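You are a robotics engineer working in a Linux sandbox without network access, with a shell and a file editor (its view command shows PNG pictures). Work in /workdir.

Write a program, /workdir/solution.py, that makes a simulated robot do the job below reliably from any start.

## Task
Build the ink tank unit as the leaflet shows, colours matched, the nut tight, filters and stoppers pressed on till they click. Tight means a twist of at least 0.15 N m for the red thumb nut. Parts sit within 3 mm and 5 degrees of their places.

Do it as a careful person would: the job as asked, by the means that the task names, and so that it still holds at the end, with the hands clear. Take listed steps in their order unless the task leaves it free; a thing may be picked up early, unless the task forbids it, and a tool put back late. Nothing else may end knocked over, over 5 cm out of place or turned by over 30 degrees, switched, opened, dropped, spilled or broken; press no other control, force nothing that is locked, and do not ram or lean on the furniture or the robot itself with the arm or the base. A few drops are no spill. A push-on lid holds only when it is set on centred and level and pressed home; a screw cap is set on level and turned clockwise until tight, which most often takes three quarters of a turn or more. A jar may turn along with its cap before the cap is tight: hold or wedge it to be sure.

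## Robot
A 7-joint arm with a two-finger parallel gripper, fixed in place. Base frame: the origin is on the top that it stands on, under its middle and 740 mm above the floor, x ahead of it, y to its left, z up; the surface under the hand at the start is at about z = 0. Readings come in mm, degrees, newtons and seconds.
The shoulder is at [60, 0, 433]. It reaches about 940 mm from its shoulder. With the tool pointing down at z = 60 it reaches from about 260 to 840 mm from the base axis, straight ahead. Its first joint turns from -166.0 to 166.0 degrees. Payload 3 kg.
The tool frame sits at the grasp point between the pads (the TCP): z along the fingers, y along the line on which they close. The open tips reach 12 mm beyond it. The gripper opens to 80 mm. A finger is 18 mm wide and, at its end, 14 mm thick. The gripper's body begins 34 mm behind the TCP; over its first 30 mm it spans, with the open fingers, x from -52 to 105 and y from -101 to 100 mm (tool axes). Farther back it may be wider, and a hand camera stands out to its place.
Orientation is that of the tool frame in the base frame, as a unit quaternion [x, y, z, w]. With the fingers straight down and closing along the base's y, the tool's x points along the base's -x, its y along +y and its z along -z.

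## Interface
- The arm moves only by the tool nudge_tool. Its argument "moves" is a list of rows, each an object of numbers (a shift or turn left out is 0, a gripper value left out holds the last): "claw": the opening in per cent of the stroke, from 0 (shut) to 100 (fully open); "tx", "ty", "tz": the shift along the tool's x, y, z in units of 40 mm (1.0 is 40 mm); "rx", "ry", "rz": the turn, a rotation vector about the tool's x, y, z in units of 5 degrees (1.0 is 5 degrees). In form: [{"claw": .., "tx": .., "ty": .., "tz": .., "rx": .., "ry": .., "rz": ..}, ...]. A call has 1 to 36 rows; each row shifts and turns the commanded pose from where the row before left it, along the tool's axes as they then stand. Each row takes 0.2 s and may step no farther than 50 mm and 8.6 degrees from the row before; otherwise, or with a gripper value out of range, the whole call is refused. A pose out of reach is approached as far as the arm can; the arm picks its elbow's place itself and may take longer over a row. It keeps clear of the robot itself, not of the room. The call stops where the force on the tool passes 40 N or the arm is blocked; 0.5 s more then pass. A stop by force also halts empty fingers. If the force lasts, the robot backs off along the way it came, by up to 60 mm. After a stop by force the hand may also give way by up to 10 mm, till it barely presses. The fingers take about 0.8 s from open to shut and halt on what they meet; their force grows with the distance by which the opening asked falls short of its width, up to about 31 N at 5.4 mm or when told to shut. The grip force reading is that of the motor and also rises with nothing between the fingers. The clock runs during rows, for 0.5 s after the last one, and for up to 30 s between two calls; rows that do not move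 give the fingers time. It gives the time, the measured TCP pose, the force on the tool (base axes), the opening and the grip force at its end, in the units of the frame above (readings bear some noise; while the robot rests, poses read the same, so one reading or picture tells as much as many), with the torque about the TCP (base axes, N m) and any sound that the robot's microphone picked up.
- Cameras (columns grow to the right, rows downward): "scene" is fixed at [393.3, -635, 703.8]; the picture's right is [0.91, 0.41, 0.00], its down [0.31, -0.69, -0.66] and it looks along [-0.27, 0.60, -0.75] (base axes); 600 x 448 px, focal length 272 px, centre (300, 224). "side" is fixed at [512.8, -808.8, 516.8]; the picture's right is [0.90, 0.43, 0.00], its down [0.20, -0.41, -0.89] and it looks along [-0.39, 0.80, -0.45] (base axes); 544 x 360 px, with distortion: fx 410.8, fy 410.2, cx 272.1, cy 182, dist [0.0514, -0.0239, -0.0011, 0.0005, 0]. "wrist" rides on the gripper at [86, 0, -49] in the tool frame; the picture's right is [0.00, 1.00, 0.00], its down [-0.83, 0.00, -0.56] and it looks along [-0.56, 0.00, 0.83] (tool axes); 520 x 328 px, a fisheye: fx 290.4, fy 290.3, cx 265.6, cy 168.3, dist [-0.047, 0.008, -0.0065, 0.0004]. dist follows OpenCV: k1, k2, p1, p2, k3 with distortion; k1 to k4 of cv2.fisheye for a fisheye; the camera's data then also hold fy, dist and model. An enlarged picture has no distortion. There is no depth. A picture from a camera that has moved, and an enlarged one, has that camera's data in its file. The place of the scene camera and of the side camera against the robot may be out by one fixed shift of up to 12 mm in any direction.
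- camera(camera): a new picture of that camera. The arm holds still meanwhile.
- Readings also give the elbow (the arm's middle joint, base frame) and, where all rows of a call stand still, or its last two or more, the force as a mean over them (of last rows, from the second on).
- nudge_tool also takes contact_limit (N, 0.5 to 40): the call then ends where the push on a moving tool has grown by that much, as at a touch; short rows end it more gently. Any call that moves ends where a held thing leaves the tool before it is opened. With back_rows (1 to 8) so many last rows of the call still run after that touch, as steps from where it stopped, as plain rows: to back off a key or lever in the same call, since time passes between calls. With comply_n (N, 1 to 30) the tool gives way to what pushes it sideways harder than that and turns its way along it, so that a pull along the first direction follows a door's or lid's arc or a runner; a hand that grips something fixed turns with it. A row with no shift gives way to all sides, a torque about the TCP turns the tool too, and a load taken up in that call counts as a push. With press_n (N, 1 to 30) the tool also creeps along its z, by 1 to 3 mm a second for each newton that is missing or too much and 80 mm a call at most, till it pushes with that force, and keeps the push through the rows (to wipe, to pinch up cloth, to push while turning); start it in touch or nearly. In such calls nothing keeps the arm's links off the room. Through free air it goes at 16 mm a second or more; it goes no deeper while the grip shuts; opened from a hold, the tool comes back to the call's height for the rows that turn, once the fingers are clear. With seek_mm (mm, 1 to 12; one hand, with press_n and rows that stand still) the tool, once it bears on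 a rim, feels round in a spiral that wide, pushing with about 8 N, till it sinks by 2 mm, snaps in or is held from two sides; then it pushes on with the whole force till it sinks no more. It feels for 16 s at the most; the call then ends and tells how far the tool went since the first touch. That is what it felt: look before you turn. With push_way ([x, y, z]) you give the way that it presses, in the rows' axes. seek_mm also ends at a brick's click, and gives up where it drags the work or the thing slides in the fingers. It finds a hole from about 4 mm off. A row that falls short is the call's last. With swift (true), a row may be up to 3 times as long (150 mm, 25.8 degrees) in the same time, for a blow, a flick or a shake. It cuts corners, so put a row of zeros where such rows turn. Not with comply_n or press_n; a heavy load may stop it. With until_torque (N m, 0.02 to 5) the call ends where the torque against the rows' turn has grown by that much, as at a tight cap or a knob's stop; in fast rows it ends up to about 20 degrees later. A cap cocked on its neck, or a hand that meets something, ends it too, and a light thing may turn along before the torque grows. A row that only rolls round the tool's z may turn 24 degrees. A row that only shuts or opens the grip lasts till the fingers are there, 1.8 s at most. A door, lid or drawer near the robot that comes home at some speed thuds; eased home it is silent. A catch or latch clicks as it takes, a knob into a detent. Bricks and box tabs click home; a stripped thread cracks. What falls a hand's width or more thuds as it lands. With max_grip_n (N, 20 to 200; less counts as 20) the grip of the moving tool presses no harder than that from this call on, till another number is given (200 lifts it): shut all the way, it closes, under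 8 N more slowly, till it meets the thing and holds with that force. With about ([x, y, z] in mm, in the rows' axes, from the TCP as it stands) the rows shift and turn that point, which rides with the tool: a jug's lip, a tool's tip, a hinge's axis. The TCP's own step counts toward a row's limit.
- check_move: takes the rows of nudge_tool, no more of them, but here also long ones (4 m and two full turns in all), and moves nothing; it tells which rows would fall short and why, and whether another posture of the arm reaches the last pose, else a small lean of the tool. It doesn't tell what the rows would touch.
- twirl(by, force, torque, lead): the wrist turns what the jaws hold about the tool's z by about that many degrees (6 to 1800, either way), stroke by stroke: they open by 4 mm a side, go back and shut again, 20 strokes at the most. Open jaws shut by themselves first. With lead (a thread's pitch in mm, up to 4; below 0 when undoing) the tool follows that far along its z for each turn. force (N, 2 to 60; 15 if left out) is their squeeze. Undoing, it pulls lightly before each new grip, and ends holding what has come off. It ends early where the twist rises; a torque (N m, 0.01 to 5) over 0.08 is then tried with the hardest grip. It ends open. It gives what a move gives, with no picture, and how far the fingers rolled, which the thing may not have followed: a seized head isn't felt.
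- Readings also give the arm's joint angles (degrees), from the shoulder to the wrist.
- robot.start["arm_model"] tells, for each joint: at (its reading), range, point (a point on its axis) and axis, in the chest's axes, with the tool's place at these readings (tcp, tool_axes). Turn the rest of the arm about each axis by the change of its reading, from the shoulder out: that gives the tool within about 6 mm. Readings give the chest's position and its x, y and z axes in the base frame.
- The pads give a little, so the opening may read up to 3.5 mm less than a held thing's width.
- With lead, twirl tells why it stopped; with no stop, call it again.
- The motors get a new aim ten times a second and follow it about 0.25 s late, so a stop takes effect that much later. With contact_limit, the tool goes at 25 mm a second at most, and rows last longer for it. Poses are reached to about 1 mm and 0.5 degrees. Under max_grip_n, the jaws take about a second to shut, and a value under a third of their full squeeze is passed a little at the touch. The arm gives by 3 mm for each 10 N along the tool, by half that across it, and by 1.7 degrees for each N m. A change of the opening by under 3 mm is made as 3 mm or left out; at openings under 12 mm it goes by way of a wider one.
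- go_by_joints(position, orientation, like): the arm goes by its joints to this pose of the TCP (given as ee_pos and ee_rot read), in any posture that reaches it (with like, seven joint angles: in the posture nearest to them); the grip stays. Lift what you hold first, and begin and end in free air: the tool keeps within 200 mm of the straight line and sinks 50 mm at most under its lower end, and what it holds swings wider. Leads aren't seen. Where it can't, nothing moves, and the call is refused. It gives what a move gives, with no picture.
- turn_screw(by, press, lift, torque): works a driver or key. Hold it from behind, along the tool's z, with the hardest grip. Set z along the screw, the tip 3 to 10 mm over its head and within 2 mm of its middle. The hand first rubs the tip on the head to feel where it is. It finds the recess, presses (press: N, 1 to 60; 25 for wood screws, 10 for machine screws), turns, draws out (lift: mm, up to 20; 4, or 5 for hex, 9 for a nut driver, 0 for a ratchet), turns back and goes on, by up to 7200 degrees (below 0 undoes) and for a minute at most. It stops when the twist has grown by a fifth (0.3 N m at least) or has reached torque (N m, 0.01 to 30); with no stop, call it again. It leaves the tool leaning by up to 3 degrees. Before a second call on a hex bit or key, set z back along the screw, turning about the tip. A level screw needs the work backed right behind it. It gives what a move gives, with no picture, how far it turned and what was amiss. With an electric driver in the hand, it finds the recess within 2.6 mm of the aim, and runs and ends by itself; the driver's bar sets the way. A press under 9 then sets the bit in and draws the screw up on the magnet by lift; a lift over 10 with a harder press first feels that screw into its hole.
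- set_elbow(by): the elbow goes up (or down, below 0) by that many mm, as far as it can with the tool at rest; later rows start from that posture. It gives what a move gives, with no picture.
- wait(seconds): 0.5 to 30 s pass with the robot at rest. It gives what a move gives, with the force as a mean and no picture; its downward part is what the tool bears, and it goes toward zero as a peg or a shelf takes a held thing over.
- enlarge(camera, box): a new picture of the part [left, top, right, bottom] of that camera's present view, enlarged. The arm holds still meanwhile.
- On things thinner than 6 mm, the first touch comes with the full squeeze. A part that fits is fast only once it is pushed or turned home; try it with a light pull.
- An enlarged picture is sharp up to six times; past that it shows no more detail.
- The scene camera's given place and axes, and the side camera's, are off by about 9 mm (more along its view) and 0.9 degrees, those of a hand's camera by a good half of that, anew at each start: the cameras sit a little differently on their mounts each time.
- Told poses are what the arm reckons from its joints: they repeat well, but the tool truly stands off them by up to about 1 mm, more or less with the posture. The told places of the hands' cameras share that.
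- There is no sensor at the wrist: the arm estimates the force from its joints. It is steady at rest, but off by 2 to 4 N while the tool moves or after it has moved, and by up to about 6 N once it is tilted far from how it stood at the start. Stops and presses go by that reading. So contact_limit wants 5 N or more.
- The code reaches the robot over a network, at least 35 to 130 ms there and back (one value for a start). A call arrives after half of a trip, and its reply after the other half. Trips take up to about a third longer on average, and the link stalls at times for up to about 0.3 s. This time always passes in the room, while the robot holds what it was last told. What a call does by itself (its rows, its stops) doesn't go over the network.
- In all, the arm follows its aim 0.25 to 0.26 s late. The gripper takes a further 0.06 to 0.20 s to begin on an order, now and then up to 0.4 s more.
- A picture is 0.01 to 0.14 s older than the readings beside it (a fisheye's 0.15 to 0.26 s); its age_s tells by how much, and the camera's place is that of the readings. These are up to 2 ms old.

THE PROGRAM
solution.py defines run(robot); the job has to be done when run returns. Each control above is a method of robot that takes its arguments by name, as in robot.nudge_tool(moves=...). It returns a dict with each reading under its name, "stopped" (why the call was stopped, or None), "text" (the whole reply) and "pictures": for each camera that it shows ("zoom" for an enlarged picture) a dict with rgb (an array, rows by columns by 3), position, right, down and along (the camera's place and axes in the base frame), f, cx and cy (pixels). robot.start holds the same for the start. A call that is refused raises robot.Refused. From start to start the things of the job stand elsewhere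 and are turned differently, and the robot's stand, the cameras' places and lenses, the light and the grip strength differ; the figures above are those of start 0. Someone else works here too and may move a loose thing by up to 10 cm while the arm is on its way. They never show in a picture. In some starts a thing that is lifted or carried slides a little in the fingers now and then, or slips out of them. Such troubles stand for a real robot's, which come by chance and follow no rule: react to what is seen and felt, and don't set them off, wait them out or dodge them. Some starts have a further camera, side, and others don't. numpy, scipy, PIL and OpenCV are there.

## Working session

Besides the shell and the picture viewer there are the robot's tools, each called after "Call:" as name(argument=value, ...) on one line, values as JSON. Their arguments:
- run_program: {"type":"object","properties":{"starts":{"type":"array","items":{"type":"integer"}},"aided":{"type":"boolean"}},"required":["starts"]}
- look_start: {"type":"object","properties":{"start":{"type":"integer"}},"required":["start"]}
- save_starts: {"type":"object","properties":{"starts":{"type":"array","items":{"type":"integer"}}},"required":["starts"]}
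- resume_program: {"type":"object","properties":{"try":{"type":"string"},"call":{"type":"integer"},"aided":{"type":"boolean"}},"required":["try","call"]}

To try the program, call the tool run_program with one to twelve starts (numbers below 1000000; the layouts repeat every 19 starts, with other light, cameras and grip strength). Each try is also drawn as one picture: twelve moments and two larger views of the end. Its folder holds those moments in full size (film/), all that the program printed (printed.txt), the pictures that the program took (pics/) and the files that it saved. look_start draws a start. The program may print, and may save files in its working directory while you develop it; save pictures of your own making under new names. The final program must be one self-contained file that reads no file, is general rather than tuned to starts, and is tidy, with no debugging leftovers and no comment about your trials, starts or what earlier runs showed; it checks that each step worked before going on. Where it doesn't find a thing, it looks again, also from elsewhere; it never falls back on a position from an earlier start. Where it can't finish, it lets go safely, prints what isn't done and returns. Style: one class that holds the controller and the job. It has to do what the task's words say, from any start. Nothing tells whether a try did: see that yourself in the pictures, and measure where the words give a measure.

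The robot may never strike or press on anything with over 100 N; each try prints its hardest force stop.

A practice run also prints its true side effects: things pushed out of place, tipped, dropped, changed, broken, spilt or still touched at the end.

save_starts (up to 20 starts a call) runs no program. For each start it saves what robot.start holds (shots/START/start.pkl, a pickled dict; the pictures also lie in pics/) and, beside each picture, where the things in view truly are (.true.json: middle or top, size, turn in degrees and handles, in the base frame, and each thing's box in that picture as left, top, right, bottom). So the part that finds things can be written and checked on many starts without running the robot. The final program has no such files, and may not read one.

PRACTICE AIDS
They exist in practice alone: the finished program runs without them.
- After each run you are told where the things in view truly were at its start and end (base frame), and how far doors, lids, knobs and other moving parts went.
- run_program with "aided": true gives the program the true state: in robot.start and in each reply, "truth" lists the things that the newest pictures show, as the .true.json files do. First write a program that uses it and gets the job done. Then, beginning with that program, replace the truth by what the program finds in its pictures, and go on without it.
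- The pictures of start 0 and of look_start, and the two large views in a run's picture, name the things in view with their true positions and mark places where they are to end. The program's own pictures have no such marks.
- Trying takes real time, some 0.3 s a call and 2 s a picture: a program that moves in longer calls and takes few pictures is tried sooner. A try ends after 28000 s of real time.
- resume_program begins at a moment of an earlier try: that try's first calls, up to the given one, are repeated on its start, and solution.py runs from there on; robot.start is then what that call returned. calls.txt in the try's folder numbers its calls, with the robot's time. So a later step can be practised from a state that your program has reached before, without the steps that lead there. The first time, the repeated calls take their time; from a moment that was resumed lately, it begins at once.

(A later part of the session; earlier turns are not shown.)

```bash
cd /workdir; cat src/c_motion.py src/d_look.py
```

```text
class InkUnitBuilder:
    """The controller (kinematics, planning, moves, sight) and the job."""

    def __init__(self, robot):
        self.robot = robot
        self.mishaps = (RuntimeError, ValueError, cv2.error, robot.Refused)
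        names = [("holder", "holder", "magenta"), ("leaflet", "leaflet", None),
                 ("fittings tray", "rack", "wood"), ("tank tray", "tray", "wood")]
        names += [(f"{colour} tank", "tank", colour) for colour in COLOURS] + [("thumb nut", "nut", "red")]
        names += [(f"{colour} {kind}", kind, colour) for kind in ("filter", "stopper") for colour in COLOURS]
        self.things = {name: SimpleNamespace(name=name, kind=kind, colour=colour, pose=None, home=None, grip=None,
                                             width=None, doubt=5.0, tries=0, failed=[], begun=False, seated=False)
                       for name, kind, colour in names + [("clamp bar", "bar", None)]}
        self.holder, self.leaflet = self.things["holder"], self.things["leaflet"]
        self.trays = [thing for thing in self.things.values() if thing.colour == "wood"]
        self.held, self.clicked, self.known_ground, self.refused = None, False, None, []
        self.note(robot.start)
        self.lens = robot.start["pictures"]["wrist"]
        self.camera = np.linalg.inv(self.tool) @ eye_of(self.lens)
        self.mount = np.zeros(6)
        model = robot.start["arm_model"]
        chest = np.array(robot.start["chest position"], float)
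        self.zero, self.limits = np.array(model["at"]), np.array(model["range"])
        self.pivots, self.axes = np.array(model["point"]) + chest, unit(model["axis"])
        self.zero_tool = pose(np.array(model["tcp"]) + chest)
        self.zero_tool[:3, :3] = Rotation.from_matrix(np.array(model["tool_axes"]).T).as_matrix()

    def note(self, reply):
        """Keeps the readings of a reply. A hard knock or a loss ends whatever was being done."""
        self.tool = pose(reply["ee_pos"])
        self.tool[:3, :3] = Rotation.from_quat(reply["ee_rot"]).as_matrix()
        self.joints = np.array(reply["joint angles"], float)
        self.gap = reply["finger_gap"]
        self.listen(str(reply.get("heard")))
        if "passed its limit" in str(reply.get("stopped")):
            self.holder.doubt = 5.0
        if any(words in str(reply.get("stopped")) for words in ("passed its limit", "left the tool")):
            raise RuntimeError(reply["stopped"].split(";")[0])
        return reply

    def listen(self, sounds):
        """A snap is a part that clicks home. A pop is one that comes loose again, which may be any near the hand."""
        if "snap" in sounds or "pop" in sounds:
            self.clicked = sounds.rfind("snap") > sounds.rfind("pop")
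        for part in self.riders(self.holder) * ("pop" in sounds):
            if part.kind in PORT_Y and np.linalg.norm(self.middle(part) - self.tool[:3, 3]) < 70:
                part.seated = False

    # ------------------------------------------------------------------ kinematics

    def forward(self, joints):
        """Tool poses, joint pivots and joint axes for rows of joint angles."""
        moved = np.tile(np.eye(4), (len(joints), 1, 1))
        pivots, axes = [], []
        for angles, pivot, axis in zip((joints - self.zero).T, self.pivots, self.axes):
            pivots.append(moved[:, :3, :3] @ pivot + moved[:, :3, 3])
            axes.append(moved[:, :3, :3] @ axis)
            step = np.tile(np.eye(4), (len(joints), 1, 1))
            step[:, :3, :3] = turns(axis, angles)
            step[:, :3, 3] = pivot - step[:, :3, :3] @ pivot
            moved = moved @ step
        return moved @ self.zero_tool, np.stack(pivots, 1), np.stack(axes, 1)

    def follow(self, goals, seeds):
        """Joint angles near the seeds for tool poses, and which of the poses they reach."""
        goals = np.array(goals)
        joints = np.array(np.broadcast_to(seeds, (len(goals), 7)), float)
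        for _ in range(25):
            tools, pivots, axes = self.forward(joints)
            miss = np.hstack([(goals[:, :3, 3] - tools[:, :3, 3]) / 250,
                              np.radians(turn_of(goals @ np.linalg.inv(tools)))])
            if np.abs(miss).max() < 1e-4:
                break
            jacobian = np.concatenate([np.cross(axes, tools[:, None, :3, 3] - pivots) / 250, axes], 2)
            normal = jacobian.transpose(0, 2, 1) @ jacobian + 2e-4 * np.eye(6)
            step = np.degrees(jacobian @ np.linalg.solve(normal, miss[..., None]))[..., 0]
            joints += step / np.maximum(1, np.abs(step).max(axis=1, keepdims=True) / 15)
            joints = np.clip(joints, self.limits[:, 0] + 1, self.limits[:, 1] - 1)
        return joints, np.linalg.norm(miss, axis=1) < 0.003

    def solutions(self, goals):
        """For each tool pose a row of postures that reach it, spread over the last joint's range, with costs."""
        shoulder, elbow, wrist, flange = self.pivots[[1, 3, 5, 6]]
        axes, moved = self.axes, (np.array(goals) @ np.linalg.inv(self.zero_tool))[:, None]
        roll = np.arange(self.limits[6, 0] + 8, self.limits[6, 1] - 7, 6.0) - self.zero[6]
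        turn = moved[..., :3, :3] @ turns(axes[6], -roll)
        reach = turned(moved[..., :3, :3], flange) + moved[..., :3, 3] + turned(turn, wrist - flange) - shoulder
        fore, upper = wrist - elbow, shoulder - elbow
        cosine = ((fore @ fore + upper @ upper - np.sum(reach * reach, -1))
                  / (2 * np.linalg.norm(fore) * np.linalg.norm(upper)))
        folded = angle_about(axes[3], fore, upper)
        bend = folded - np.sign(folded) * np.degrees(np.arccos(np.where(np.abs(cosine) < 0.99, cosine, np.nan)))
        found = []
        for wrist_branch in (1, -1):
            twist, tilt = two_angles(axes[4], axes[5], -turned(np.swapaxes(turn, -1, -2), reach),
                                     turned(turns(axes[3], -bend), upper) - fore, wrist_branch)
            rest = turn @ turns(axes[5], -tilt) @ turns(axes[4], -twist) @ turns(axes[3], -bend)
            for shoulder_branch in (1, -1):
                pan, lean = two_angles(axes[0], axes[1], axes[2], turned(rest, axes[2]), shoulder_branch)
                across = turned(turns(axes[1], -lean) @ turns(axes[0], -pan) @ rest, axes[1])
                swivel = angle_about(axes[2], axes[1], across)
                found.append(np.stack([pan, lean, swivel, bend, twist, tilt, roll + 0 * pan], -1))
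        middle = self.limits.mean(axis=1)
        joints = (np.concatenate(found, 1) + self.zero - middle + 180) % 360 - 180 + middle
        room, aside = self.room(joints), np.abs(joints[..., 1] * np.sin(np.radians(joints[..., 2])))
        costs = (np.sum(12 / np.maximum(room, 1), -1) + (joints[..., 2] / 45) ** 2 + (joints[..., 4] / 90) ** 2
                 + (aside / 25) ** 2 + np.maximum(-joints[..., 1] - 20, 0) / 5
                 + np.maximum(np.abs(joints[..., 4]) - 90, 0) / 10)
        allowed = (room.min(axis=-1) > 3.5) & (np.abs(joints[..., 2]) < 85) & (joints[..., 1] > -35) & (aside < 45)
        return joints, np.where(allowed, costs, np.inf)

    def room(self, joints):
        """How far joints are from their limits."""
        return np.minimum(joints - self.limits[:, 0], self.limits[:, 1] - joints)

    def postures(self, tools, boxes, starts=None):
        """The best posture at each tool pose, or at its start, from which the arm can come to it, and its cost."""
        low, costs = self.solutions(tools)
        high, high_costs = (low, costs) if starts is None else self.solutions(starts)
        costs = np.maximum(costs, high_costs) + np.nan_to_num(np.abs(high - low).max(axis=-1), nan=np.inf) ** 2 / 900
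        for joints in self.refused:
            costs += 10 * (np.abs(high - joints)[..., :6].max(axis=-1) < 12)
        row, some = np.nonzero(costs < np.minimum(costs.min(axis=1, keepdims=True) + 2.5, 1e3))
        gaps = np.minimum(self.arm_clearance(low[row, some], boxes), self.arm_clearance(high[row, some], boxes))
        total = np.full(costs.shape, np.inf)
        total[row, some] = np.where(gaps > 0, costs[row, some] + 10 / np.maximum(gaps, 1), np.inf)
        return high[np.arange(len(high)), total.argmin(axis=1)], total.min(axis=1)

    # ------------------------------------------------------------------ clearance

    @staticmethod
    def solids(kind, frame, pad=0.0):
        """The boxes that a thing of this kind fills; with the leaflet go the wall behind it and the cupboard above."""
        if kind in TURNED:
            return [b for radius, foot, top, _, _ in TURNED[kind] for b in drum(radius, foot, top, frame, pad)]
        if kind == "bar":
            return [box(-np.array(BAR_HALF), BAR_HALF, frame, pad)]
        if kind == "tank":
            (x, y), top = TANK_HALF, TANK_HEIGHT + PORT_HEIGHT
            return [box((-x, -y, 0), (x, y, TANK_HEIGHT), frame, pad),
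                    box((-3, PORT_Y["filter"] - 3, TANK_HEIGHT), (3, PORT_Y["filter"] + 3, top), frame, pad),
                    *drum(7.5, TANK_HEIGHT, top, frame @ pose((0, PORT_Y["stopper"], 0)), pad)]
        if kind in ("tray", "rack"):
            blocks, cylinders = woodwork(kind)
            return [box(*block, frame, pad) for block in blocks] + [
                b for x, y, radius, top in cylinders for b in drum(radius, 0, top, frame @ pose((x, y, 0)), pad)]
        if kind == "holder":
            return [box((-115, -45, 0), (115, 45, BAY_FLOOR), frame, pad),
                    box((-101, -28.5, 0), (101, 28.5, BAY_RIM), frame, pad),
                    box((-5, -5, 0), (5, 5, POST_TOP), frame, pad), box((-3, -3, 0), (3, 3, STUD_TOP), frame, pad)]
        slope = np.degrees(np.arctan2(LEAFLET_TOP, LEAFLET_RUN))
        half, length = LEAFLET_WIDTH / 2, np.hypot(LEAFLET_RUN, LEAFLET_TOP)
        return [box((-half, 0, -110), (half, length, 0), frame @ pose(turn=(slope, 0, 0)), pad + 6),
                box((-2000, LEAFLET_DEPTH - 20, -100), (2000, 1000, 2000), frame),
                box((-2000, LEAFLET_DEPTH - 400, CUPBOARD), (2000, 1000, 2000), frame)]

    def obstacles(self, *ignored):
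        """The boxes of the robot's stand and of all things but the ignored and the held one."""
        column = pose(self.pivots[0] * (1, 1, 0))
        boxes = [box((-211, -141, 63), (146, 216, 101)), box((-100, -95, 100), (100, 95, 125)),
                 box((-220, 120, 100), (-120, 220, 1500)), *drum(125, 0, 62, pose()),
                 *drum(80, 100, 180, column, sides=20), *drum(94, 180, 490, column)]
        for thing in self.things.values():
            if thing.pose is not None and thing is not self.held and all(thing is not i for i in ignored):
                boxes += self.solids(thing.kind, thing.pose, thing.doubt)
        return boxes

    def floors(self):
        """The boxes of the table and of the trays' floors."""
        return [box((-3000, -3000, -500), (3000, 3000, 0))] + [
            box((*np.negative(TRAY_HALF), -9), (*TRAY_HALF, TRAY_FLOOR - TABLE), tray.pose)
            for tray in self.trays if tray.pose is not None]

    def floor_at(self, point):
        return TRAY_FLOOR if any(tray.pose is not None and on_tray(tray.pose, point) for tray in self.trays) else TABLE

    @staticmethod
    def hand_boxes(opening, closed=None):
        """The hand's boxes, with a margin on all but the fingers, which may sweep to `closed`."""
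        inner, outer = (opening if closed is None else closed) / 2, opening / 2
        boxes = [box((-19, -101, -60), (19, 101, -34), pad=2), box((-26, -101, -80), (26, 101, -48), pad=2),
                 box((-32, -104, -140), (32, 104, -66), pad=3), box((-52, -18, -76), (-20, 18, -42), pad=2),
                 box((-17, -16, -26), (17, 16, 1), pose((86, 0, -49), (0, -34, 0)), 4),
                 box((20, -8, -100), (90, 8, -66), pad=3), box((-48, -48, -262), (48, 48, -100), pad=6)]
        for side in (1, -1):
            boxes += [box((-8.7, side * inner, -6), (8.7, side * (outer + 14.2), FINGER_TIP)),
                      box((-9.5, side * (inner + 6), -14), (9.5, side * (outer + 19), -6)),
                      box((-10.5, side * (inner + 6), -34), (10.5, side * (outer + 26), -14))]
        return boxes

    def clearance(self, tools, boxes, opening, closed=None, load=(), most=25.0):
        """Least gap between the boxes and the hand with its load, for each tool pose."""
        parts = self.hand_boxes(opening, closed) + list(load)
        frames = np.reshape(tools, (-1, 1, 4, 4)) @ np.array([part[0] for part in parts])
        return box_gaps(frames, np.array([part[1] for part in parts]), boxes, most)

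    def arm_clearance(self, joints, boxes):
        """Least gap between the boxes and the forearm, which bulges to one side at the wrist, for each posture."""
        _, pivots, axes = self.forward(joints)
        frames = np.tile(np.eye(4), (len(joints), 1, 1, 1))
        frames[:, 0, :3, :3] = np.stack([np.cross(axes[:, 5], axes[:, 4]), axes[:, 5], axes[:, 4]], 2)
        frames[:, 0, :3, 3] = pivots[:, 5] + 38 * axes[:, 5] - 75 * axes[:, 4]
        return box_gaps(frames, np.array([(52.0, 94.0, 126.0)]), boxes + self.floors(), 25.0)

    def load(self):
        """The held thing's boxes in the tool's frame."""
        return self.solids(self.held.kind, self.held.grip, 1.0) if self.held else []

    # ------------------------------------------------------------------ moves

    def rows(self, goal, step=30.0, turn=6.0, start=None):
        """Rows that lead straight to the goal."""
        change = np.linalg.inv(self.tool if start is None else start) @ goal
        shift, twist = change[:3, 3], turn_of(change)
        count = int(np.ceil(max(np.linalg.norm(shift) / step, np.linalg.norm(twist) / turn, 1e-6)))
        rows = []
        for done in range(count):
            local = pose(turn=twist * done / count)[:3, :3].T @ shift
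            values = np.concatenate([local / 40, twist / 5]) / count
            rows.append(dict(zip(("tx", "ty", "tz", "rx", "ry", "rz"), values.tolist())))
        return rows

    def nudge(self, rows, **options):
        for first in range(0, len(rows), 36):
            reply = self.note(self.robot.nudge_tool(moves=rows[first:first + 36], **options))
            if reply["stopped"]:
                break
        return reply

    def line(self, goal, step=30.0):
        """Goes straight to the goal. A second move makes up for what the arm had given under a push."""
        for _ in range(2):
            if self.nudge(self.rows(goal, step))["stopped"]:
                break
            if np.linalg.norm(self.tool[:3, 3] - goal[:3, 3]) < 4:
                return
        raise RuntimeError("the arm was held up")

    def rest(self):
        self.note(self.robot.wait(seconds=0.5))

    def set_opening(self, opening):
        self.nudge([{"claw": float(np.clip(opening / 0.8, 0, 100))}])
        if self.held is None and self.gap > opening + 5:
            self.nudge([{"claw": min((self.gap + SLACK) / 0.8, 100)}])
            raise RuntimeError("something is between the fingers")

    def go(self, joints):
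        if not self.travel(joints):
            self.refused.append(joints)
            raise RuntimeError("I find no clear way for the arm")

    def path_gaps(self, stations, boxes):
        """Gaps along straight joint moves through the stations."""
        path = []
        for first, second in zip(stations, stations[1:]):
            ends = self.forward(np.array([first, second]))[0][:, :3, 3]
            count = 3 + int(np.abs(second - first).max() / 6 + np.linalg.norm(ends[1] - ends[0]) / 20)
            path.append(np.linspace(first, second, count))
        path = np.vstack(path)
        return np.minimum(self.clearance(self.forward(path)[0], boxes, self.gap, load=self.load()),
                          self.arm_clearance(path, boxes))

    def route(self, joints):
        """Stations of a clear way by the joints from here to there, or None.

        It tries ways over the top first; if none of them is clear, it bends the best one about.
        """
        boxes = self.obstacles() + self.floors()
        ends = np.array([self.joints, joints])
        tools = self.forward(ends)[0]
        ways = [[]]
        for out, height in product((0, 90), (150, 200, 260, 330, 400)):
            lifts = [pose((*out * unit(tool[:2, 3] - self.pivots[0, :2]), max(0.0, height - tool[2, 3]))) @ tool
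                     for tool in tools]
            above, reached = self.follow(lifts, ends)
            for side in np.flatnonzero(~reached):
                lifts[side][:2, 3] = self.pivots[0, :2] + 450 * unit(lifts[side][:2, 3] - self.pivots[0, :2])
                above[side] = self.follow([lifts[side]], ends[side])[0][0]
            above = np.where(np.abs(above - ends)[:, :3].max(axis=1, keepdims=True) < 70, above, ends)
            between = np.array([0, -10, 0, 145, 0, 45, 0]) + above * (1, 0, 0, 0, 0, 0, 1)
            between[:, 0] += above[:, 2]
            ways += [[above[0]], [above[1]], list(above), [above[0], between.mean(axis=0), above[1]],
                     [above[0], *between, above[1]]]
        best, best_gap, chance = None, -np.inf, np.random.default_rng(len(self.refused))

        def bent():
            for _ in range(200):
                if best_gap < 1:
                    way = np.array(best[1:-1] or [ends.mean(axis=0)])
                    way[chance.integers(len(way))] += chance.normal(0, 8, 7)
                    yield np.clip(way, self.limits[:, 0] + 2, self.limits[:, 1] - 2)

        for way in chain(ways, bent()):
            stations = [ends[0], *way, ends[1]]
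            gaps = self.path_gaps(stations, boxes)
            count = np.arange(len(gaps))
            wanted = np.minimum(np.minimum(gaps[0] - 1 + 2 * count, gaps[-1] - 1 + 2 * count[::-1]), 25)
            if np.all(gaps >= wanted):
                return stations
            least = np.min(gaps - np.minimum(wanted, min(gaps[0], gaps[-1], 9) - 1.5))
            if least > best_gap:
                best, best_gap = stations, least
        return best if best_gap > 0 else None

    def hop(self, joints, halvings=3):
        """One straight move by the joints, made in halves if it is refused. Tells whether it got there."""
        goal = self.forward(joints[None])[0][0]
        try:
            reply = self.note(self.robot.go_by_joints(
                position=goal[:3, 3].tolist(), like=joints.tolist(),
                orientation=Rotation.from_matrix(goal[:3, :3]).as_quat().tolist()))
        except self.robot.Refused:
            return halvings > 0 and all(self.hop(end, halvings - 1) for end in ((self.joints + joints) / 2, joints))
        if reply["stopped"]:
            raise RuntimeError("the arm was held up")
        return True

    def travel(self, joints):
        """Goes by the joints to a posture, round all known things. Tells whether it got there."""
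        stations = self.route(joints)
        if stations is None:
            return False
        strides = (50, 50, 50, 50, 50, 50, 100 if self.held else 400)
        for first, second in zip(stations, stations[1:]):
            hops = int(np.ceil(np.max((np.abs(second - first) - 0.5) / strides)))
            if not all(self.hop(end) for end in np.linspace(first, second, hops + 1)[1:]):
                return False
        return True

    # ------------------------------------------------------------------ pictures

    def look(self, target, span):
        """An enlarged picture from the hand's camera that covers `span` round the target."""
        self.rest()
        lens, local = self.lens, carry(np.linalg.inv(self.tool @ self.misfit() @ self.camera), target)
        angle = np.arctan2(np.linalg.norm(local[:2]), local[2])
        radius = lens["f"] * angle * (1 + np.dot(lens["dist"], angle ** np.arange(2, 9, 2)))
        size = np.array(lens["rgb"].shape[1::-1])
        half = np.clip(lens["f"] * np.arctan2(span / 2, np.linalg.norm(local)), size[0] / 12, size[1] / 2)
        middle = np.clip((lens["cx"], lens["cy"]) + radius * unit(local[:2]), half, size - half)
        window = [int(round(value)) for value in (*(middle - half), *(middle + half))]
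        picture = self.robot.enlarge(camera="wrist", box=window)["pictures"]["zoom"]
        hand = [(self.tool @ frame, half + 1) for frame, half in self.hand_boxes(self.gap)[-6:] + self.load()]
        logs = np.log(cv2.GaussianBlur(picture["rgb"].astype(np.float32), (0, 0), 0.8) + 12)
        return self.settle_eye(SimpleNamespace(logs=logs, blurred={}, told=eye_of(picture), tool=self.tool, hand=hand,
                                               f=picture["f"], centre=np.array((picture["cx"], picture["cy"])) - 0.5))

    def face(self, target, distance, slants, unlike=(), ignored=(), towards=None):
        """Takes the camera to a clear view of the target, at one of the slants from the vertical.

        Each slant comes with how far above the picture's middle the target is to lie; a held part hides the middle.
        It shuns the lines of sight of the views `unlike` and favours the heading `towards`. Tells whether it got there.
        """
        tools, eyes = [], []
        for yaw, (slant, aside) in product(range(0, 360, 20), slants):
            aside = 20 if self.held else aside
            tool = hand_pose((0, 0, 0), yaw, CAMERA_SLANT - slant - aside)
            eye = tool @ self.misfit() @ self.camera @ pose(turn=(aside, 0, 0))
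            tools.append(pose(target - carry(eye, (0, 0, distance))) @ tool)
            eyes.append(target - distance * eye[:3, 2])
        tools, boxes = np.array(tools), self.obstacles()
        sights = unit(target - np.array(eyes))
        joints, costs = self.postures(tools, boxes)
        costs += np.abs(joints - self.joints) @ (2, 1, 1, 1, 1, 1, 0.5) / 100
        costs[self.clearance(tools, boxes + self.floors(), self.gap, load=self.load()) < 15] = np.inf
        around = target + 10 * np.array([(0, 0, 0), (1, 0, 0), (-1, 0, 0), (0, 1, 0), (0, -1, 0)])
        screens = self.obstacles(*ignored)
        costs += [20 * hidden(eye, around, screens).mean() for eye in eyes]
        for view in unlike:
            apart = np.degrees(np.arccos(np.clip(sights @ unit(target - view.told[:3, 3]), -1, 1)))
            costs += np.maximum(45 - apart, 0) / 3
        if towards is not None:
            costs += 6 * (1 - unit(sights[:, :2]) @ unit(towards[:2]))
        if any(costs[index] < np.inf and self.travel(joints[index]) for index in np.argsort(costs)[:6]):
            return True
        flatter = [(slant + 10, aside) for slant, aside in slants if slant < 50]
        return bool(flatter) and self.face(target, distance + 15, flatter, unlike, ignored, towards)
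```

```bash
cd /workdir; cat src/e_sight.py src/f_find.py
```

```text
    # ------------------------------------------------------------------ sight

    def misfit(self):
        """The move, in the tool's frame, from where the hand's camera is said to be to where it was found to be."""
        return pose(self.camera[:3, 3] + self.mount[:3], self.mount[3:]) @ pose(-self.camera[:3, 3])

    def settle_eye(self, view):
        """Places a view's camera by what is known of its mount."""
        view.eye = view.tool @ self.misfit() @ np.linalg.inv(view.tool) @ view.told
        return view

    @staticmethod
    def middle(thing, frame=None):
        return carry(thing.pose if frame is None else frame, (0, 0, MIDDLE[thing.kind]))

    def riders(self, thing):
        """The parts that move with a thing: for the holder, all that sit in the unit."""
        return [part for part in self.things.values() if thing is self.holder and part.begun and part is not self.held]

    def place(self, thing, frame, doubt=None):
        """Notes where a thing is, and how far out that may be."""
        for part in self.riders(thing):
            part.pose = frame @ np.linalg.inv(thing.pose) @ part.pose
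        thing.pose, thing.doubt = frame, thing.doubt if doubt is None else doubt

    def members(self, thing, frame, screens):
        """A thing at a pose and the parts that sit fast on it, each with its offset and the boxes that may hide it."""
        group = [(thing, np.eye(4))] + [(part, np.linalg.inv(thing.pose) @ part.pose) for part in self.riders(thing)]
        blocks = {part.name: self.solids(part.kind, frame @ offset, min(part.doubt, 2))
                  for part, offset in group if len(group) > 1}
        return [(part, offset, screens + [block for name in blocks if name != part.name for block in blocks[name]])
                for part, offset in group if part is thing or part.seated]

    def contour(self, view, thing, frame, spacing):
        """A thing's whole outline, with that of the parts on it."""
        if self.riders(thing):
            return self.seen_outline(view, self.members(thing, frame, []), frame, spacing)
        return outline(view, thing, frame, spacing)

    @staticmethod
    def seen_outline(view, members, frame, spacing, shift=(0, 0)):
        """The part of some joined things' outline that lies in the picture and behind nothing."""
        found = []
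        for thing, offset, screens in members:
            contour = outline(view, thing, frame @ offset, spacing)
            contour.pixels = contour.pixels + shift
            seen = in_picture(view, contour.pixels)
            seen[seen] = ~hidden(view.eye[:3, 3], contour.places[seen], screens + view.hand)
            found.append({key: value[seen] for key, value in vars(contour).items()})
        return SimpleNamespace(**{key: np.concatenate([part[key] for part in found]) for key in found[0]})

    def fit(self, thing, guess, views, search, spread=None, axes=None, slop=0.5, mount=None):
        """Fits a thing's outline to the edges in the views, starting up to `search` off.

        `spread` tells how far it may shift and turn from the guess along `axes`, and `slop` how far each picture
        may be off. With `mount`, a mean and an information matrix, the camera's mount is fitted as well.
        Gives the pose, the share of the outline that was found, the evidence for it and the new `mount`.
        """
        middle, grain = self.middle(thing, guess), GRAIN[thing.kind]
        members = self.members(thing, guess, self.obstacles(thing, *self.riders(thing)))
        axes = pose(middle) if axes is None else axes
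        tilt = 20 if thing.kind in TURNED else 0.1 if thing.kind in ("holder", "leaflet") else 1
        spread = (20, 20, 0.5 if thing is self.holder else 4, tilt, tilt, 20) if spread is None else spread
        shown, scales, shifts = [], [], []
        for view in views:
            scale = view.f / np.linalg.norm(middle - view.eye[:3, 3])
            contour = self.seen_outline(view, members, guess, min(8 / scale, 1.2 * grain))
            if len(contour.tones) >= 12:
                steps = np.arange(-(2 * search // grain), 2 * search // grain + 1) * grain / 2
                grid = np.array(list(product(steps, steps)))
                agreement = contrasts(view, contour, grid * scale, max(1.2, grain / 2 * scale))
                shown.append(view)
                scales.append(scale)
                shifts.append(grid[np.argmax(agreement - 0.03 * np.linalg.norm(grid, axis=1) / max(search, 1))])
        state = np.concatenate([np.zeros(6), self.mount, np.ravel(shifts)])
        mean = np.zeros(len(state))
        prior = np.diag(np.concatenate([spread, np.ones(6), np.full(2 * len(shown), slop)]) ** -2.0)
        mean[6:12], prior[6:12, 6:12] = (self.mount, 1e12 * np.eye(6)) if mount is None else mount
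        frame = guess
        for reach in grain * np.array((1.2, 1.0, 0.8, 0.6, 0.45, 0.3, 0.2, 0.2)):
            normal, pull, hits = prior.copy(), prior @ (mean - state), np.zeros(0)
            for index, (view, scale) in enumerate(zip(shown, scales)):
                own = slice(12 + 2 * index, 14 + 2 * index)
                contour = self.seen_outline(view, members, frame, min(6 / scale, 1.2 * grain), state[own] * scale)
                if not len(contour.tones):
                    continue
                misses, strengths = edges(view, contour, max(2.0, reach * scale))
                rays = contour.places - view.eye[:3, 3]
                depths = (rays @ view.eye[:3, 2])[:, None]
                sideways = contour.normals @ view.eye[:3, :2].T
                askew = np.sum(sideways * rays, 1, keepdims=True) / depths
                slopes = view.f / depths * (sideways - askew * view.eye[:3, 2])
                rows = np.zeros((len(rays), len(state)))
                rows[:, 0:3] = slopes @ axes[:3, :3]
                rows[:, 3:6] = np.radians(np.cross(contour.places - carry(axes, state[:3]), slopes) @ axes[:3, :3])
                rows[:, 6:9] = -slopes @ view.tool[:3, :3]
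                rows[:, 9:12] = -np.radians(np.cross(rays, slopes) @ view.tool[:3, :3])
                rows[:, own] = contour.normals * scale
                weights = strengths / (1 + (misses / max(0.6, reach * scale / 3)) ** 2) / (1 + (0.3 * scale) ** 2)
                normal += rows.T @ (rows * weights[:, None])
                pull += rows.T @ (misses * weights)
                hits = np.append(hits, strengths * np.exp(-0.5 * (misses / max(0.8, 0.12 * grain * scale)) ** 2))
            state += np.linalg.solve(normal, pull)
            frame = axes @ pose(state[:3], state[3:6]) @ np.linalg.inv(axes) @ guess
            if mount is not None:
                self.mount = state[6:12].copy()
                shown = [self.settle_eye(view) for view in shown]
        if thing.kind in TURNED:
            frame = pose(self.middle(thing, frame) - middle) @ swung(guess, guess[:3, 2], frame[:3, 2], middle)
        share = hits.sum() / (len(hits) + 4) - 0.02 * np.sum((state[12:] / slop) ** 2) / max(2 * len(shown), 1)
        return SimpleNamespace(pose=frame, share=share, evidence=(share - 0.4) * np.sqrt(len(hits)), views=len(shown),
                               mount=(state[6:12], np.linalg.inv(np.linalg.inv(normal)[6:12, 6:12])))

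    @staticmethod
    def attitudes(kind, fallen, floor):
        """The poses in which a thing may rest on a floor, with its middle over the origin.

        Each rest is a turn, the middle's height and the span of headings that look different.
        """
        lying, step = (0, 90, 0), YAW_STEP.get(kind, 20)
        if kind == "nut":
            rests = [((0, 0, 0), 7.5, 1)] + [(lying, 12, 180), ((0, 35, 0), 12, 360)] * fallen
        elif kind in TURNED:
            rests = [(lying, 8, 360), ((0, 0, 0), MIDDLE[kind], 1),
                     ((0, 180, 0), TURNED[kind][-1][2] - MIDDLE[kind], 1)]
            rests += [((0, slope, 0), 10, 360) for slope in (55, 130)] * fallen
        elif kind == "tank":
            sides = [((0, way, 0), TANK_HALF[0], 360) for way in (90, -90)]
            sides += [((way, 0, 0), TANK_HALF[1], 360) for way in (90, -90)]
            rests = [((0, 0, 0), MIDDLE[kind], 360)] + sides * fallen
        elif kind == "bar":
            rests = [((0, 0, 0), WOOD_TOP - 1, 180)] + [((0, 0, 0), BAR_HALF[2], 180)] * fallen
        else:
            rests = [((0, 0, 0), MIDDLE[kind] - floor, 360)]
        return [pose((0, 0, height + floor), (0, 0, yaw)) @ pose(turn=turn) @ pose((0, 0, -MIDDLE[kind]))
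                for turn, height, span in rests for yaw in range(0, span, step)]

    def guesses(self, thing, view, near, radius, fallen):
        """Poses on the floor round a place at which the thing's outline agrees with the view, each with how well."""
        grain, screens, found = GRAIN[thing.kind], self.obstacles(thing, *self.riders(thing)) + view.hand, []
        eye, size = view.eye[:3, 3], np.array(view.logs.shape[1::-1])
        attitudes = self.attitudes(thing.kind, fallen, max(near[2], TRAY_FLOOR / 2))
        anchor, shifted = np.array((0, 0, MIDDLE[thing.kind])), thing is self.holder and thing.pose is not None
        if shifted:
            attitudes, radius = [turn for turn in attitudes if turn[:3, 0] @ thing.pose[:3, 0] > 0.7], min(radius, 130)
        elif thing.kind in ANCHOR:
            anchor = np.array(ANCHOR[thing.kind])
        height = carry(attitudes[0], anchor)[2]
        scale = view.f / np.linalg.norm(on_plane(view, view.centre, height) - eye)
        pixels = np.array(list(product(*(np.arange(2, end - 2, max(1.5, grain * scale)) for end in size))))
        logs = view.logs[pixels[:, 1].astype(int), pixels[:, 0].astype(int)]
        likely = toned(logs, thing.colour) > 0.15 if thing.colour in HUES else np.abs(chroma(logs)) < 0.3
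        if shifted or thing.kind == "tank" and radius < 50:
            likely[:] = True
        if thing.colour not in HUES and thing.kind != "leaflet" and radius >= 50:
            span, sift, least = {"tank": (50, cv2.MORPH_GRADIENT, 0.3),
                                 "bar": (24, cv2.MORPH_TOPHAT, 0.2)}.get(thing.kind, (30, cv2.MORPH_BLACKHAT, 0.1))
            relief = cv2.morphologyEx(toned(view.logs, "white"), sift, np.ones((int(scale * span) | 1,) * 2, np.uint8))
            likely &= relief[pixels[:, 1].astype(int), pixels[:, 0].astype(int)] > least
        spots = on_plane(view, pixels, height)
        likely &= np.linalg.norm(spots[:, :2] - near[:2], axis=1) < radius
        likely[likely] = ~hidden(eye, spots[likely], screens)
        pixels, spots = pixels[likely], spots[likely]
        cells = np.round((spots[:, :2] - near[:2]) / (60 * grain ** 0.3)) @ (1, 1000)
        for cell in set(cells):
            some, best = cells == cell, []
            for attitude in attitudes:
                placed = carry(attitude, anchor)
                frame = pose(on_plane(view, pixels[some].mean(axis=0), placed[2]) - placed) @ attitude
                contour = self.contour(view, thing, frame, 2 * grain)
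                agreement = contrasts(view, contour, pixels[some] - pixels[some].mean(axis=0),
                                      max(1.2, 0.8 * grain * scale))
                top = np.argmax(agreement)
                best.append((agreement[top], pose(on_plane(view, pixels[some][top], placed[2]) - placed) @ attitude))
            found += sorted(best, key=lambda guess: -guess[0])[:12]
        return found

    def polished(self, thing, view, guess):
        """A guess, turned and shifted a little on its floor to where it agrees best with the view."""
        middle, grain = self.middle(thing, guess), GRAIN[thing.kind]
        pixel, depth = project(view, middle)
        step = grain / 2 * view.f / depth
        shifts = step * np.array(list(product(range(-6, 7), repeat=2)))
        frames = [pose(middle, (0, 0, yaw)) @ pose(-middle) @ guess
                  for yaw in np.linspace(-1, 1, 5) * YAW_STEP.get(thing.kind, 20)]
        agreement = np.array([contrasts(view, self.contour(view, thing, frame, grain), shifts, max(1.2, step))
                              for frame in frames])
        turn, shift = np.unravel_index(agreement.argmax(), agreement.shape)
        return pose(on_plane(view, pixel + shifts[shift], middle[2]) - middle) @ frames[turn]

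    def possible(self, thing, frames):
        """Which poses of a thing are on its seat, or keep out of the stand and of the things whose places are sure."""
        if thing.kind not in ENTRY:
            return [True] * len(frames)
        unsure = [other for other in self.things.values() if other.doubt > (1 if other.colour == "black" else 4)]
        middle, half = self.solids(thing.kind, np.eye(4))[-1 if thing.kind == "stopper" else 0]
        boxes = self.obstacles(thing, *unsure, *self.trays * (thing.kind == "tank"))
        gaps = box_gaps(np.reshape(frames, (-1, 1, 4, 4)) @ middle, half[None], boxes, 1.0)
        return [gap > -8 or thing.tries > 0 and self.over_seat(thing, frame) is not None
                for gap, frame in zip(gaps, frames)]

    def sightings(self, thing, views, near, radius, fallen=False, tries=9, slop=1.0):
        """Fits of a thing that is sought in the views within a radius of a place on a floor, the best first.

        A thing that may have fallen may also lie on its side or lean on something.
        """
        guesses = [(*guess, view) for view in views for guess in self.guesses(thing, view, near, radius, fallen)]
        guesses.sort(key=lambda guess: -guess[0])
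        tried, fits, size = [], [], 8 * GRAIN[thing.kind]
        for _, guess, view in compress(guesses, self.possible(thing, [guess[1] for guess in guesses])):
            beside = [other for other in tried
                      if np.linalg.norm(self.middle(thing, guess) - self.middle(thing, other)) < size]
            alike = [np.linalg.norm(turn_of(np.linalg.inv(guess) @ other)) < 35 for other in beside]
            if len(tried) < tries and not any(alike) and (len(beside) < 3 or radius < 50):
                tried.append(guess)
                fits.append(self.fit(thing, self.polished(thing, view, guess), views, 5 + 2 * slop, slop=slop))
        if self.riders(thing):
            fits.append(self.fit(thing, thing.pose, views, 8, slop=slop))
        if fits and thing.kind == "tank":
            for step in (90, 180):
                fits += [self.fit(thing, frame, views, 5, slop=slop) for frame in spun(best_of(fits).pose, step)]
        if fallen and thing.kind in ("tank", "bar") and len(views) > 1:
            spread = (15, 15, 15, 1 if thing.kind == "bar" else 10, 10, 10)
            for fit in sorted(fits, key=lambda fit: -fit.evidence)[:4]:
                for _ in range(2):
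                    fit = self.fit(thing, fit.pose, views, 5, spread, fit.pose @ pose((0, 0, MIDDLE[thing.kind])), slop)
                fit.evidence -= 1.0
                fits.append(fit)
        for view in views:
            view.blurred.clear()
        fits = compress(fits, self.possible(thing, [fit.pose for fit in fits]))
        return sorted((fit for fit in fits if fit.views), key=lambda fit: -fit.evidence)

    def find_trays(self, views):
        """Finds the trays by laying the plan of their rim over a chart of all thin wooden things in the views."""
        corner, chart = self.holder.pose[:2, 3] - 720, np.zeros((480, 480), np.float32)
        spots = np.dstack([*np.meshgrid(*(corner[:, None] + 3 * np.arange(480))), np.full(chart.shape, RIM_TOP)])
        for view in views:
            wood = cv2.morphologyEx(toned(view.logs, "wood"), cv2.MORPH_TOPHAT, np.ones((15, 15), np.uint8))
            wood = cv2.dilate(wood.clip(max=0.06), np.ones((3, 3), np.uint8))
            pixels = project(view, spots)[0].astype(np.float32)
            chart = np.maximum(chart, cv2.remap(wood, pixels, None, cv2.INTER_LINEAR))
        rim = (np.array(TRAY_HALF) - TRAY_RIM / 2) * ((1, 1), (1, -1), (-1, -1), (-1, 1))
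        scores, yaws, places = 0.0, 0, []
        for yaw in range(180):
            loop = (rim @ pose(turn=(0, 0, yaw))[:2, :2].T / 3 + 72).round().astype(np.int32)
            plan = cv2.polylines(np.zeros((145, 145), np.float32), [loop], True, 1)
            match = cv2.matchTemplate(chart, plan, cv2.TM_CCORR)
            scores, yaws = np.maximum(scores, match), np.where(match > scores, yaw, yaws)
        for tray in self.trays:
            row, column = np.unravel_index(scores.argmax(), scores.shape)
            places.append(spun(pose((*spots[row + 72, column + 72, :2], 0), (0, 0, yaws[row, column])), 180))
            scores[max(row - 70, 0):row + 70, max(column - 70, 0):column + 70] = 0
            tray.pose = None
        pairs = [[best_of(self.fit(tray, frame, views, 3, (5, 5, 0.1, 0.02, 0.02, 2), slop=1.0) for frame in frames)
                  for tray, frames in zip(self.trays, order)] for order in (places, places[::-1])]
        for tray, fit in zip(self.trays, max(pairs, key=lambda pair: pair[0].evidence + pair[1].evidence)):
            if fit.share < SEEN:
                raise RuntimeError(f"I don't find the {tray.name}")
            self.place(tray, raised(fit.pose, -fit.pose[2, 3]), 1.0)
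            if tray.home is None or np.linalg.norm((tray.pose - tray.home)[:3, 3]) > TRAY_PLAY + 10:
                tray.home = tray.pose

    # ------------------------------------------------------------------ finding things

    def go_high(self, azimuth):
        """Takes the hand high over the table, close to the robot. Tells whether it got there."""
        goal = pose(turn=(0, 0, azimuth)) @ hand_pose((380, 0, 390), 0, 14)
        joints, costs = self.postures(goal[None], self.obstacles())
        return costs[0] < np.inf and self.travel(joints[0])

    def mount_by_fingers(self):
        """What a picture of the fingers tells of the camera's mount, or None if they can't be made out."""
        self.set_opening(SIGHT_GAP)
        view = self.look(carry(self.tool, (0, 0, PAD_Z)), 115)
        self.set_opening(80)
        view.hand = []

        def fit_from(mount, search):
            self.mount = np.array(mount, float)
            return self.fit(SimpleNamespace(kind="fingers", colour=None), view.tool, [self.settle_eye(view)], search,
                            spread=(0.2, 0.1, 0.3, 0.1, 0.1, 0.1), axes=view.tool, slop=0.1,
                            mount=(np.zeros(6), np.diag(np.repeat((8, 0.5), 3) ** -2.0)))

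        fits = [fit_from((x, 0, z, 0, 0, 0), 18) for x, z in product(range(-18, 19, 3), range(-24, 25, 8))]
        best = best_of(fit_from(fit.mount[0], 3) for fit in sorted(fits, key=lambda fit: -fit.evidence)[:8])
        self.mount = best.mount[0] * (best.share > SEEN)
        return best.mount if best.share > SEEN else None

    def get_bearings(self):
        """Finds the holder and the leaflet, and learns from close looks at the holder how the camera is mounted."""
        holder, first, views, mount = self.holder, heading(self.tool[:3, 3]), [], None
        for azimuth in [first] + sorted(range(-140, 141, 35), key=lambda angle: abs(angle) + 0.5 * abs(angle - first)):
            if not (self.go_high(azimuth) and (mount := mount or self.mount_by_fingers())):
                continue
            views.append(self.look(carry(self.tool @ self.camera, (0, 0, 500)), 2000))
            if holder.pose is None:
                self.take_best(holder, self.sightings(holder, views[-1:], np.zeros(3), 1000, tries=3))
            if holder.pose is not None and len(views) > 2:
                self.take_best(self.leaflet, self.sightings(self.leaflet, views, holder.pose[:3, 3], 350, tries=4))
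            if self.leaflet.pose is not None:
                break
        else:
            raise RuntimeError("I don't find the holder and the leaflet")
        views = []
        for distance, slant in ((330, 20), (300, 34), (300, 34), (260, 44), (240, 24)):
            if self.face(self.middle(holder), distance, [(slant, 0)], views, [holder], holder.pose[:3, 1]):
                views.append(self.look(self.middle(holder), 270))
                level = raised(holder.pose, TABLE - holder.pose[2, 3])
                fit = self.fit(holder, level, views, 8, slop=0.5, mount=mount)
                if fit.share > SEEN:
                    self.place(holder, fit.pose, 0.5)
                else:
                    self.mount = mount[0]
                    views = [self.settle_eye(view) for view in views[:-1]]

    def take_best(self, thing, fits):
        """Notes the best of the fits as the thing's rough place, if it is good enough."""
        if fits and fits[0].share > SEEN:
            self.place(thing, fits[0].pose, 4.0)

    def sweep(self, spots, towards=None):
        """Pictures from above of wide patches of the table."""
        return [self.look(spot, 430) for spot in spots if self.face(spot, 430, [(20, 0), (5, 0)], towards=towards)]

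    def sweep_table(self, towards=None):
        patches = ((-400, -170), (-400, 90), (-130, 130), (-130, -170), (130, -170), (130, 130), (400, 90), (400, -170))
        return self.sweep(carry(self.holder.pose, [(x, y, 10) for x, y in patches]), towards)

    def survey(self):
        """Finds roughly where all the parts lie, and what ground they lie on."""
        views, doubtful = self.sweep_table(), []
        self.find_trays(views)
        for thing in self.things.values():
            if thing.pose is None:
                tries = 45 if thing.colour == "black" else 12
                fits = self.sightings(thing, views, self.holder.pose[:3, 3], 750, tries=tries)
                if fits and fits[0].share > SEEN + 0.12 and fits[0].evidence > 3:
                    self.place(thing, fits[0].pose, 4.0)
                else:
                    doubtful.append((thing, fits))
        for thing, fits in doubtful:
            if not self.follow_up(thing, fits, []):
                self.search(thing, self.holder.pose[:3, 3])
        places = [self.middle(thing) for thing in self.things.values()]
        places += list(corners(self.floors()[1:]))
        places += list(carry(self.leaflet.pose, [(side * LEAFLET_WIDTH / 2, 0, 0) for side in (-1, 1)]))
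        self.known_ground = cv2.convexHull(np.array(places, np.float32)[:, :2].copy())
        self.holder.home = self.holder.pose

    def rested(self, thing, frame):
        """A fitted pose, set down on the floor that it nearly touches; a turned part's y axis is made level."""
        middle, least = self.middle(thing, frame), {"bar": 0.025, "tank": 0.05}.get(thing.kind, 0.1)
        if thing.kind in TURNED and abs(frame[2, 2]) < 0.98:
            slope = np.degrees(np.arccos(np.clip(frame[2, 2], -1, 1)))
            frame = (pose(middle, (0, 0, heading(frame[:3, 2]))) @ pose(turn=(0, slope, 0))
                     @ pose((0, 0, -MIDDLE[thing.kind])))
        frame = swung(frame, frame[:3, :3] @ np.where(np.abs(frame[2, :3]) > least, frame[2, :3], 0), (0, 0, 1), middle)
        lowest = corners(self.solids(thing.kind, frame))[:, 2].min()
        return raised(frame, self.floor_at(middle) - lowest) if lowest < self.floor_at(middle) + 3 else frame

    def settled(self, thing, frame, views, search=3):
        """Fits a thing anew as it rests, free only to shift and turn on the floor."""
        return self.fit(thing, self.rested(thing, frame), views, search, spread=(5, 5, 0.02, 0.02, 0.02, 10))

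    def examine(self, thing):
        """Looks closely, from two sides, for a thing where it is thought to be. Tells whether it is there."""
        (distance, span), near, views = CLOSE_UP[thing.kind], self.middle(thing), []
        lowest = corners(self.solids(thing.kind, thing.pose))[:, 2].min()
        ground = np.append(near[:2], lowest if lowest > WOOD_TOP + 5 else 0)
        for _ in range(3):
            if not self.face(near, distance, [(34, 0), (14, 20), (20, 0)], views, [thing, *self.riders(thing)]):
                break
            views.append(self.look(near, span))
            if len(views) > 1:
                fits = self.sightings(thing, views, ground, 60 if thing is self.holder else 25, fallen=True, slop=0.6)
                if fits and fits[0].share > SEEN + 0.2 * (thing.kind == "bar") and fits[0].views > 1:
                    self.place(thing, self.settled(thing, fits[0].pose, views).pose, 0.5)
                    self.watch_trays(views)
                    return True
                if not fits or fits[0].share < SEEN - 0.15:
                    break
        thing.doubt = 5.0
        return False

    def follow_up(self, thing, fits, empty):
        """Examines the best of the fits, but for the places that proved empty. Tells whether it found the thing."""
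        count, before = len(empty), thing.pose
        for fit in fits:
            spot = self.middle(thing, fit.pose)
            fresh = all(np.linalg.norm(spot - other) > 20 for other in empty)
            if fresh and fit.share > SEEN - 0.12 and len(empty) < count + 3:
                self.place(thing, fit.pose, 5.0)
                if self.examine(thing):
                    return True
                empty.append(spot)
        self.place(thing, before)
        return False

    def search(self, thing, near):
        """Finds a thing round about a place, else anywhere on the table or on the unit."""
        ground, tries = np.append(near[:2], 0), 45 if thing.colour == "black" else 15
        tops = [np.append(self.holder.pose[:2, 3], top)
                for top in (BAY_RIM, BAY_FLOOR + TANK_HEIGHT + 3) if thing is not self.holder]
        for rounds in (((False, 0), (False, 120), (True, 240)), ((True, 0), (True, 120))):
            empty = []
            for wide, towards in rounds:
                towards = pose(turn=(0, 0, towards))[:3, 0]
                views = self.sweep_table(towards) if wide else self.sweep([ground], towards)
                fits = self.sightings(thing, views, ground, 1000, fallen=True, tries=tries)
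                fits += [fit for top in tops for fit in self.sightings(thing, views, top, 120, fallen=True, tries=4)]
                if self.follow_up(thing, sorted(fits, key=lambda fit: -fit.evidence), empty):
                    return
        raise RuntimeError(f"I don't find the {thing.name}")

    def locate(self, thing):
        """Finds a thing exactly: where it was last seen, or else wherever it has got to."""
        if not self.examine(thing):
            self.search(thing, self.middle(thing))

    def watch_trays(self, views):
        """Renews where the trays stand from close views, and finds them anew if one has gone from its place."""
        for tray in self.trays:
            fit = self.fit(tray, tray.pose, views, 5, (2, 2, 0.1, 0.02, 0.02, 0.3))
            if fit.share > SEEN + 0.1:
                self.place(tray, raised(fit.pose, -fit.pose[2, 3]))
            elif fit.evidence < -2.5:
                self.find_trays(self.sweep_table())
                return

    def watch_tanks(self, near):
        """Follows up any loose tank near a place that no longer stands where it stood."""
        loose = [thing for thing in self.things.values() if thing.kind == "tank" and not thing.seated
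                 and thing.pose is not None and 1 < np.linalg.norm(self.middle(thing) - near) < 280]
        view = self.look(near, 2000) if loose else None
        for thing in loose:
            fit = self.fit(thing, thing.pose, [view], 5, slop=1.0)
            if fit.views and fit.evidence < -0.5:
                self.locate(thing)
```

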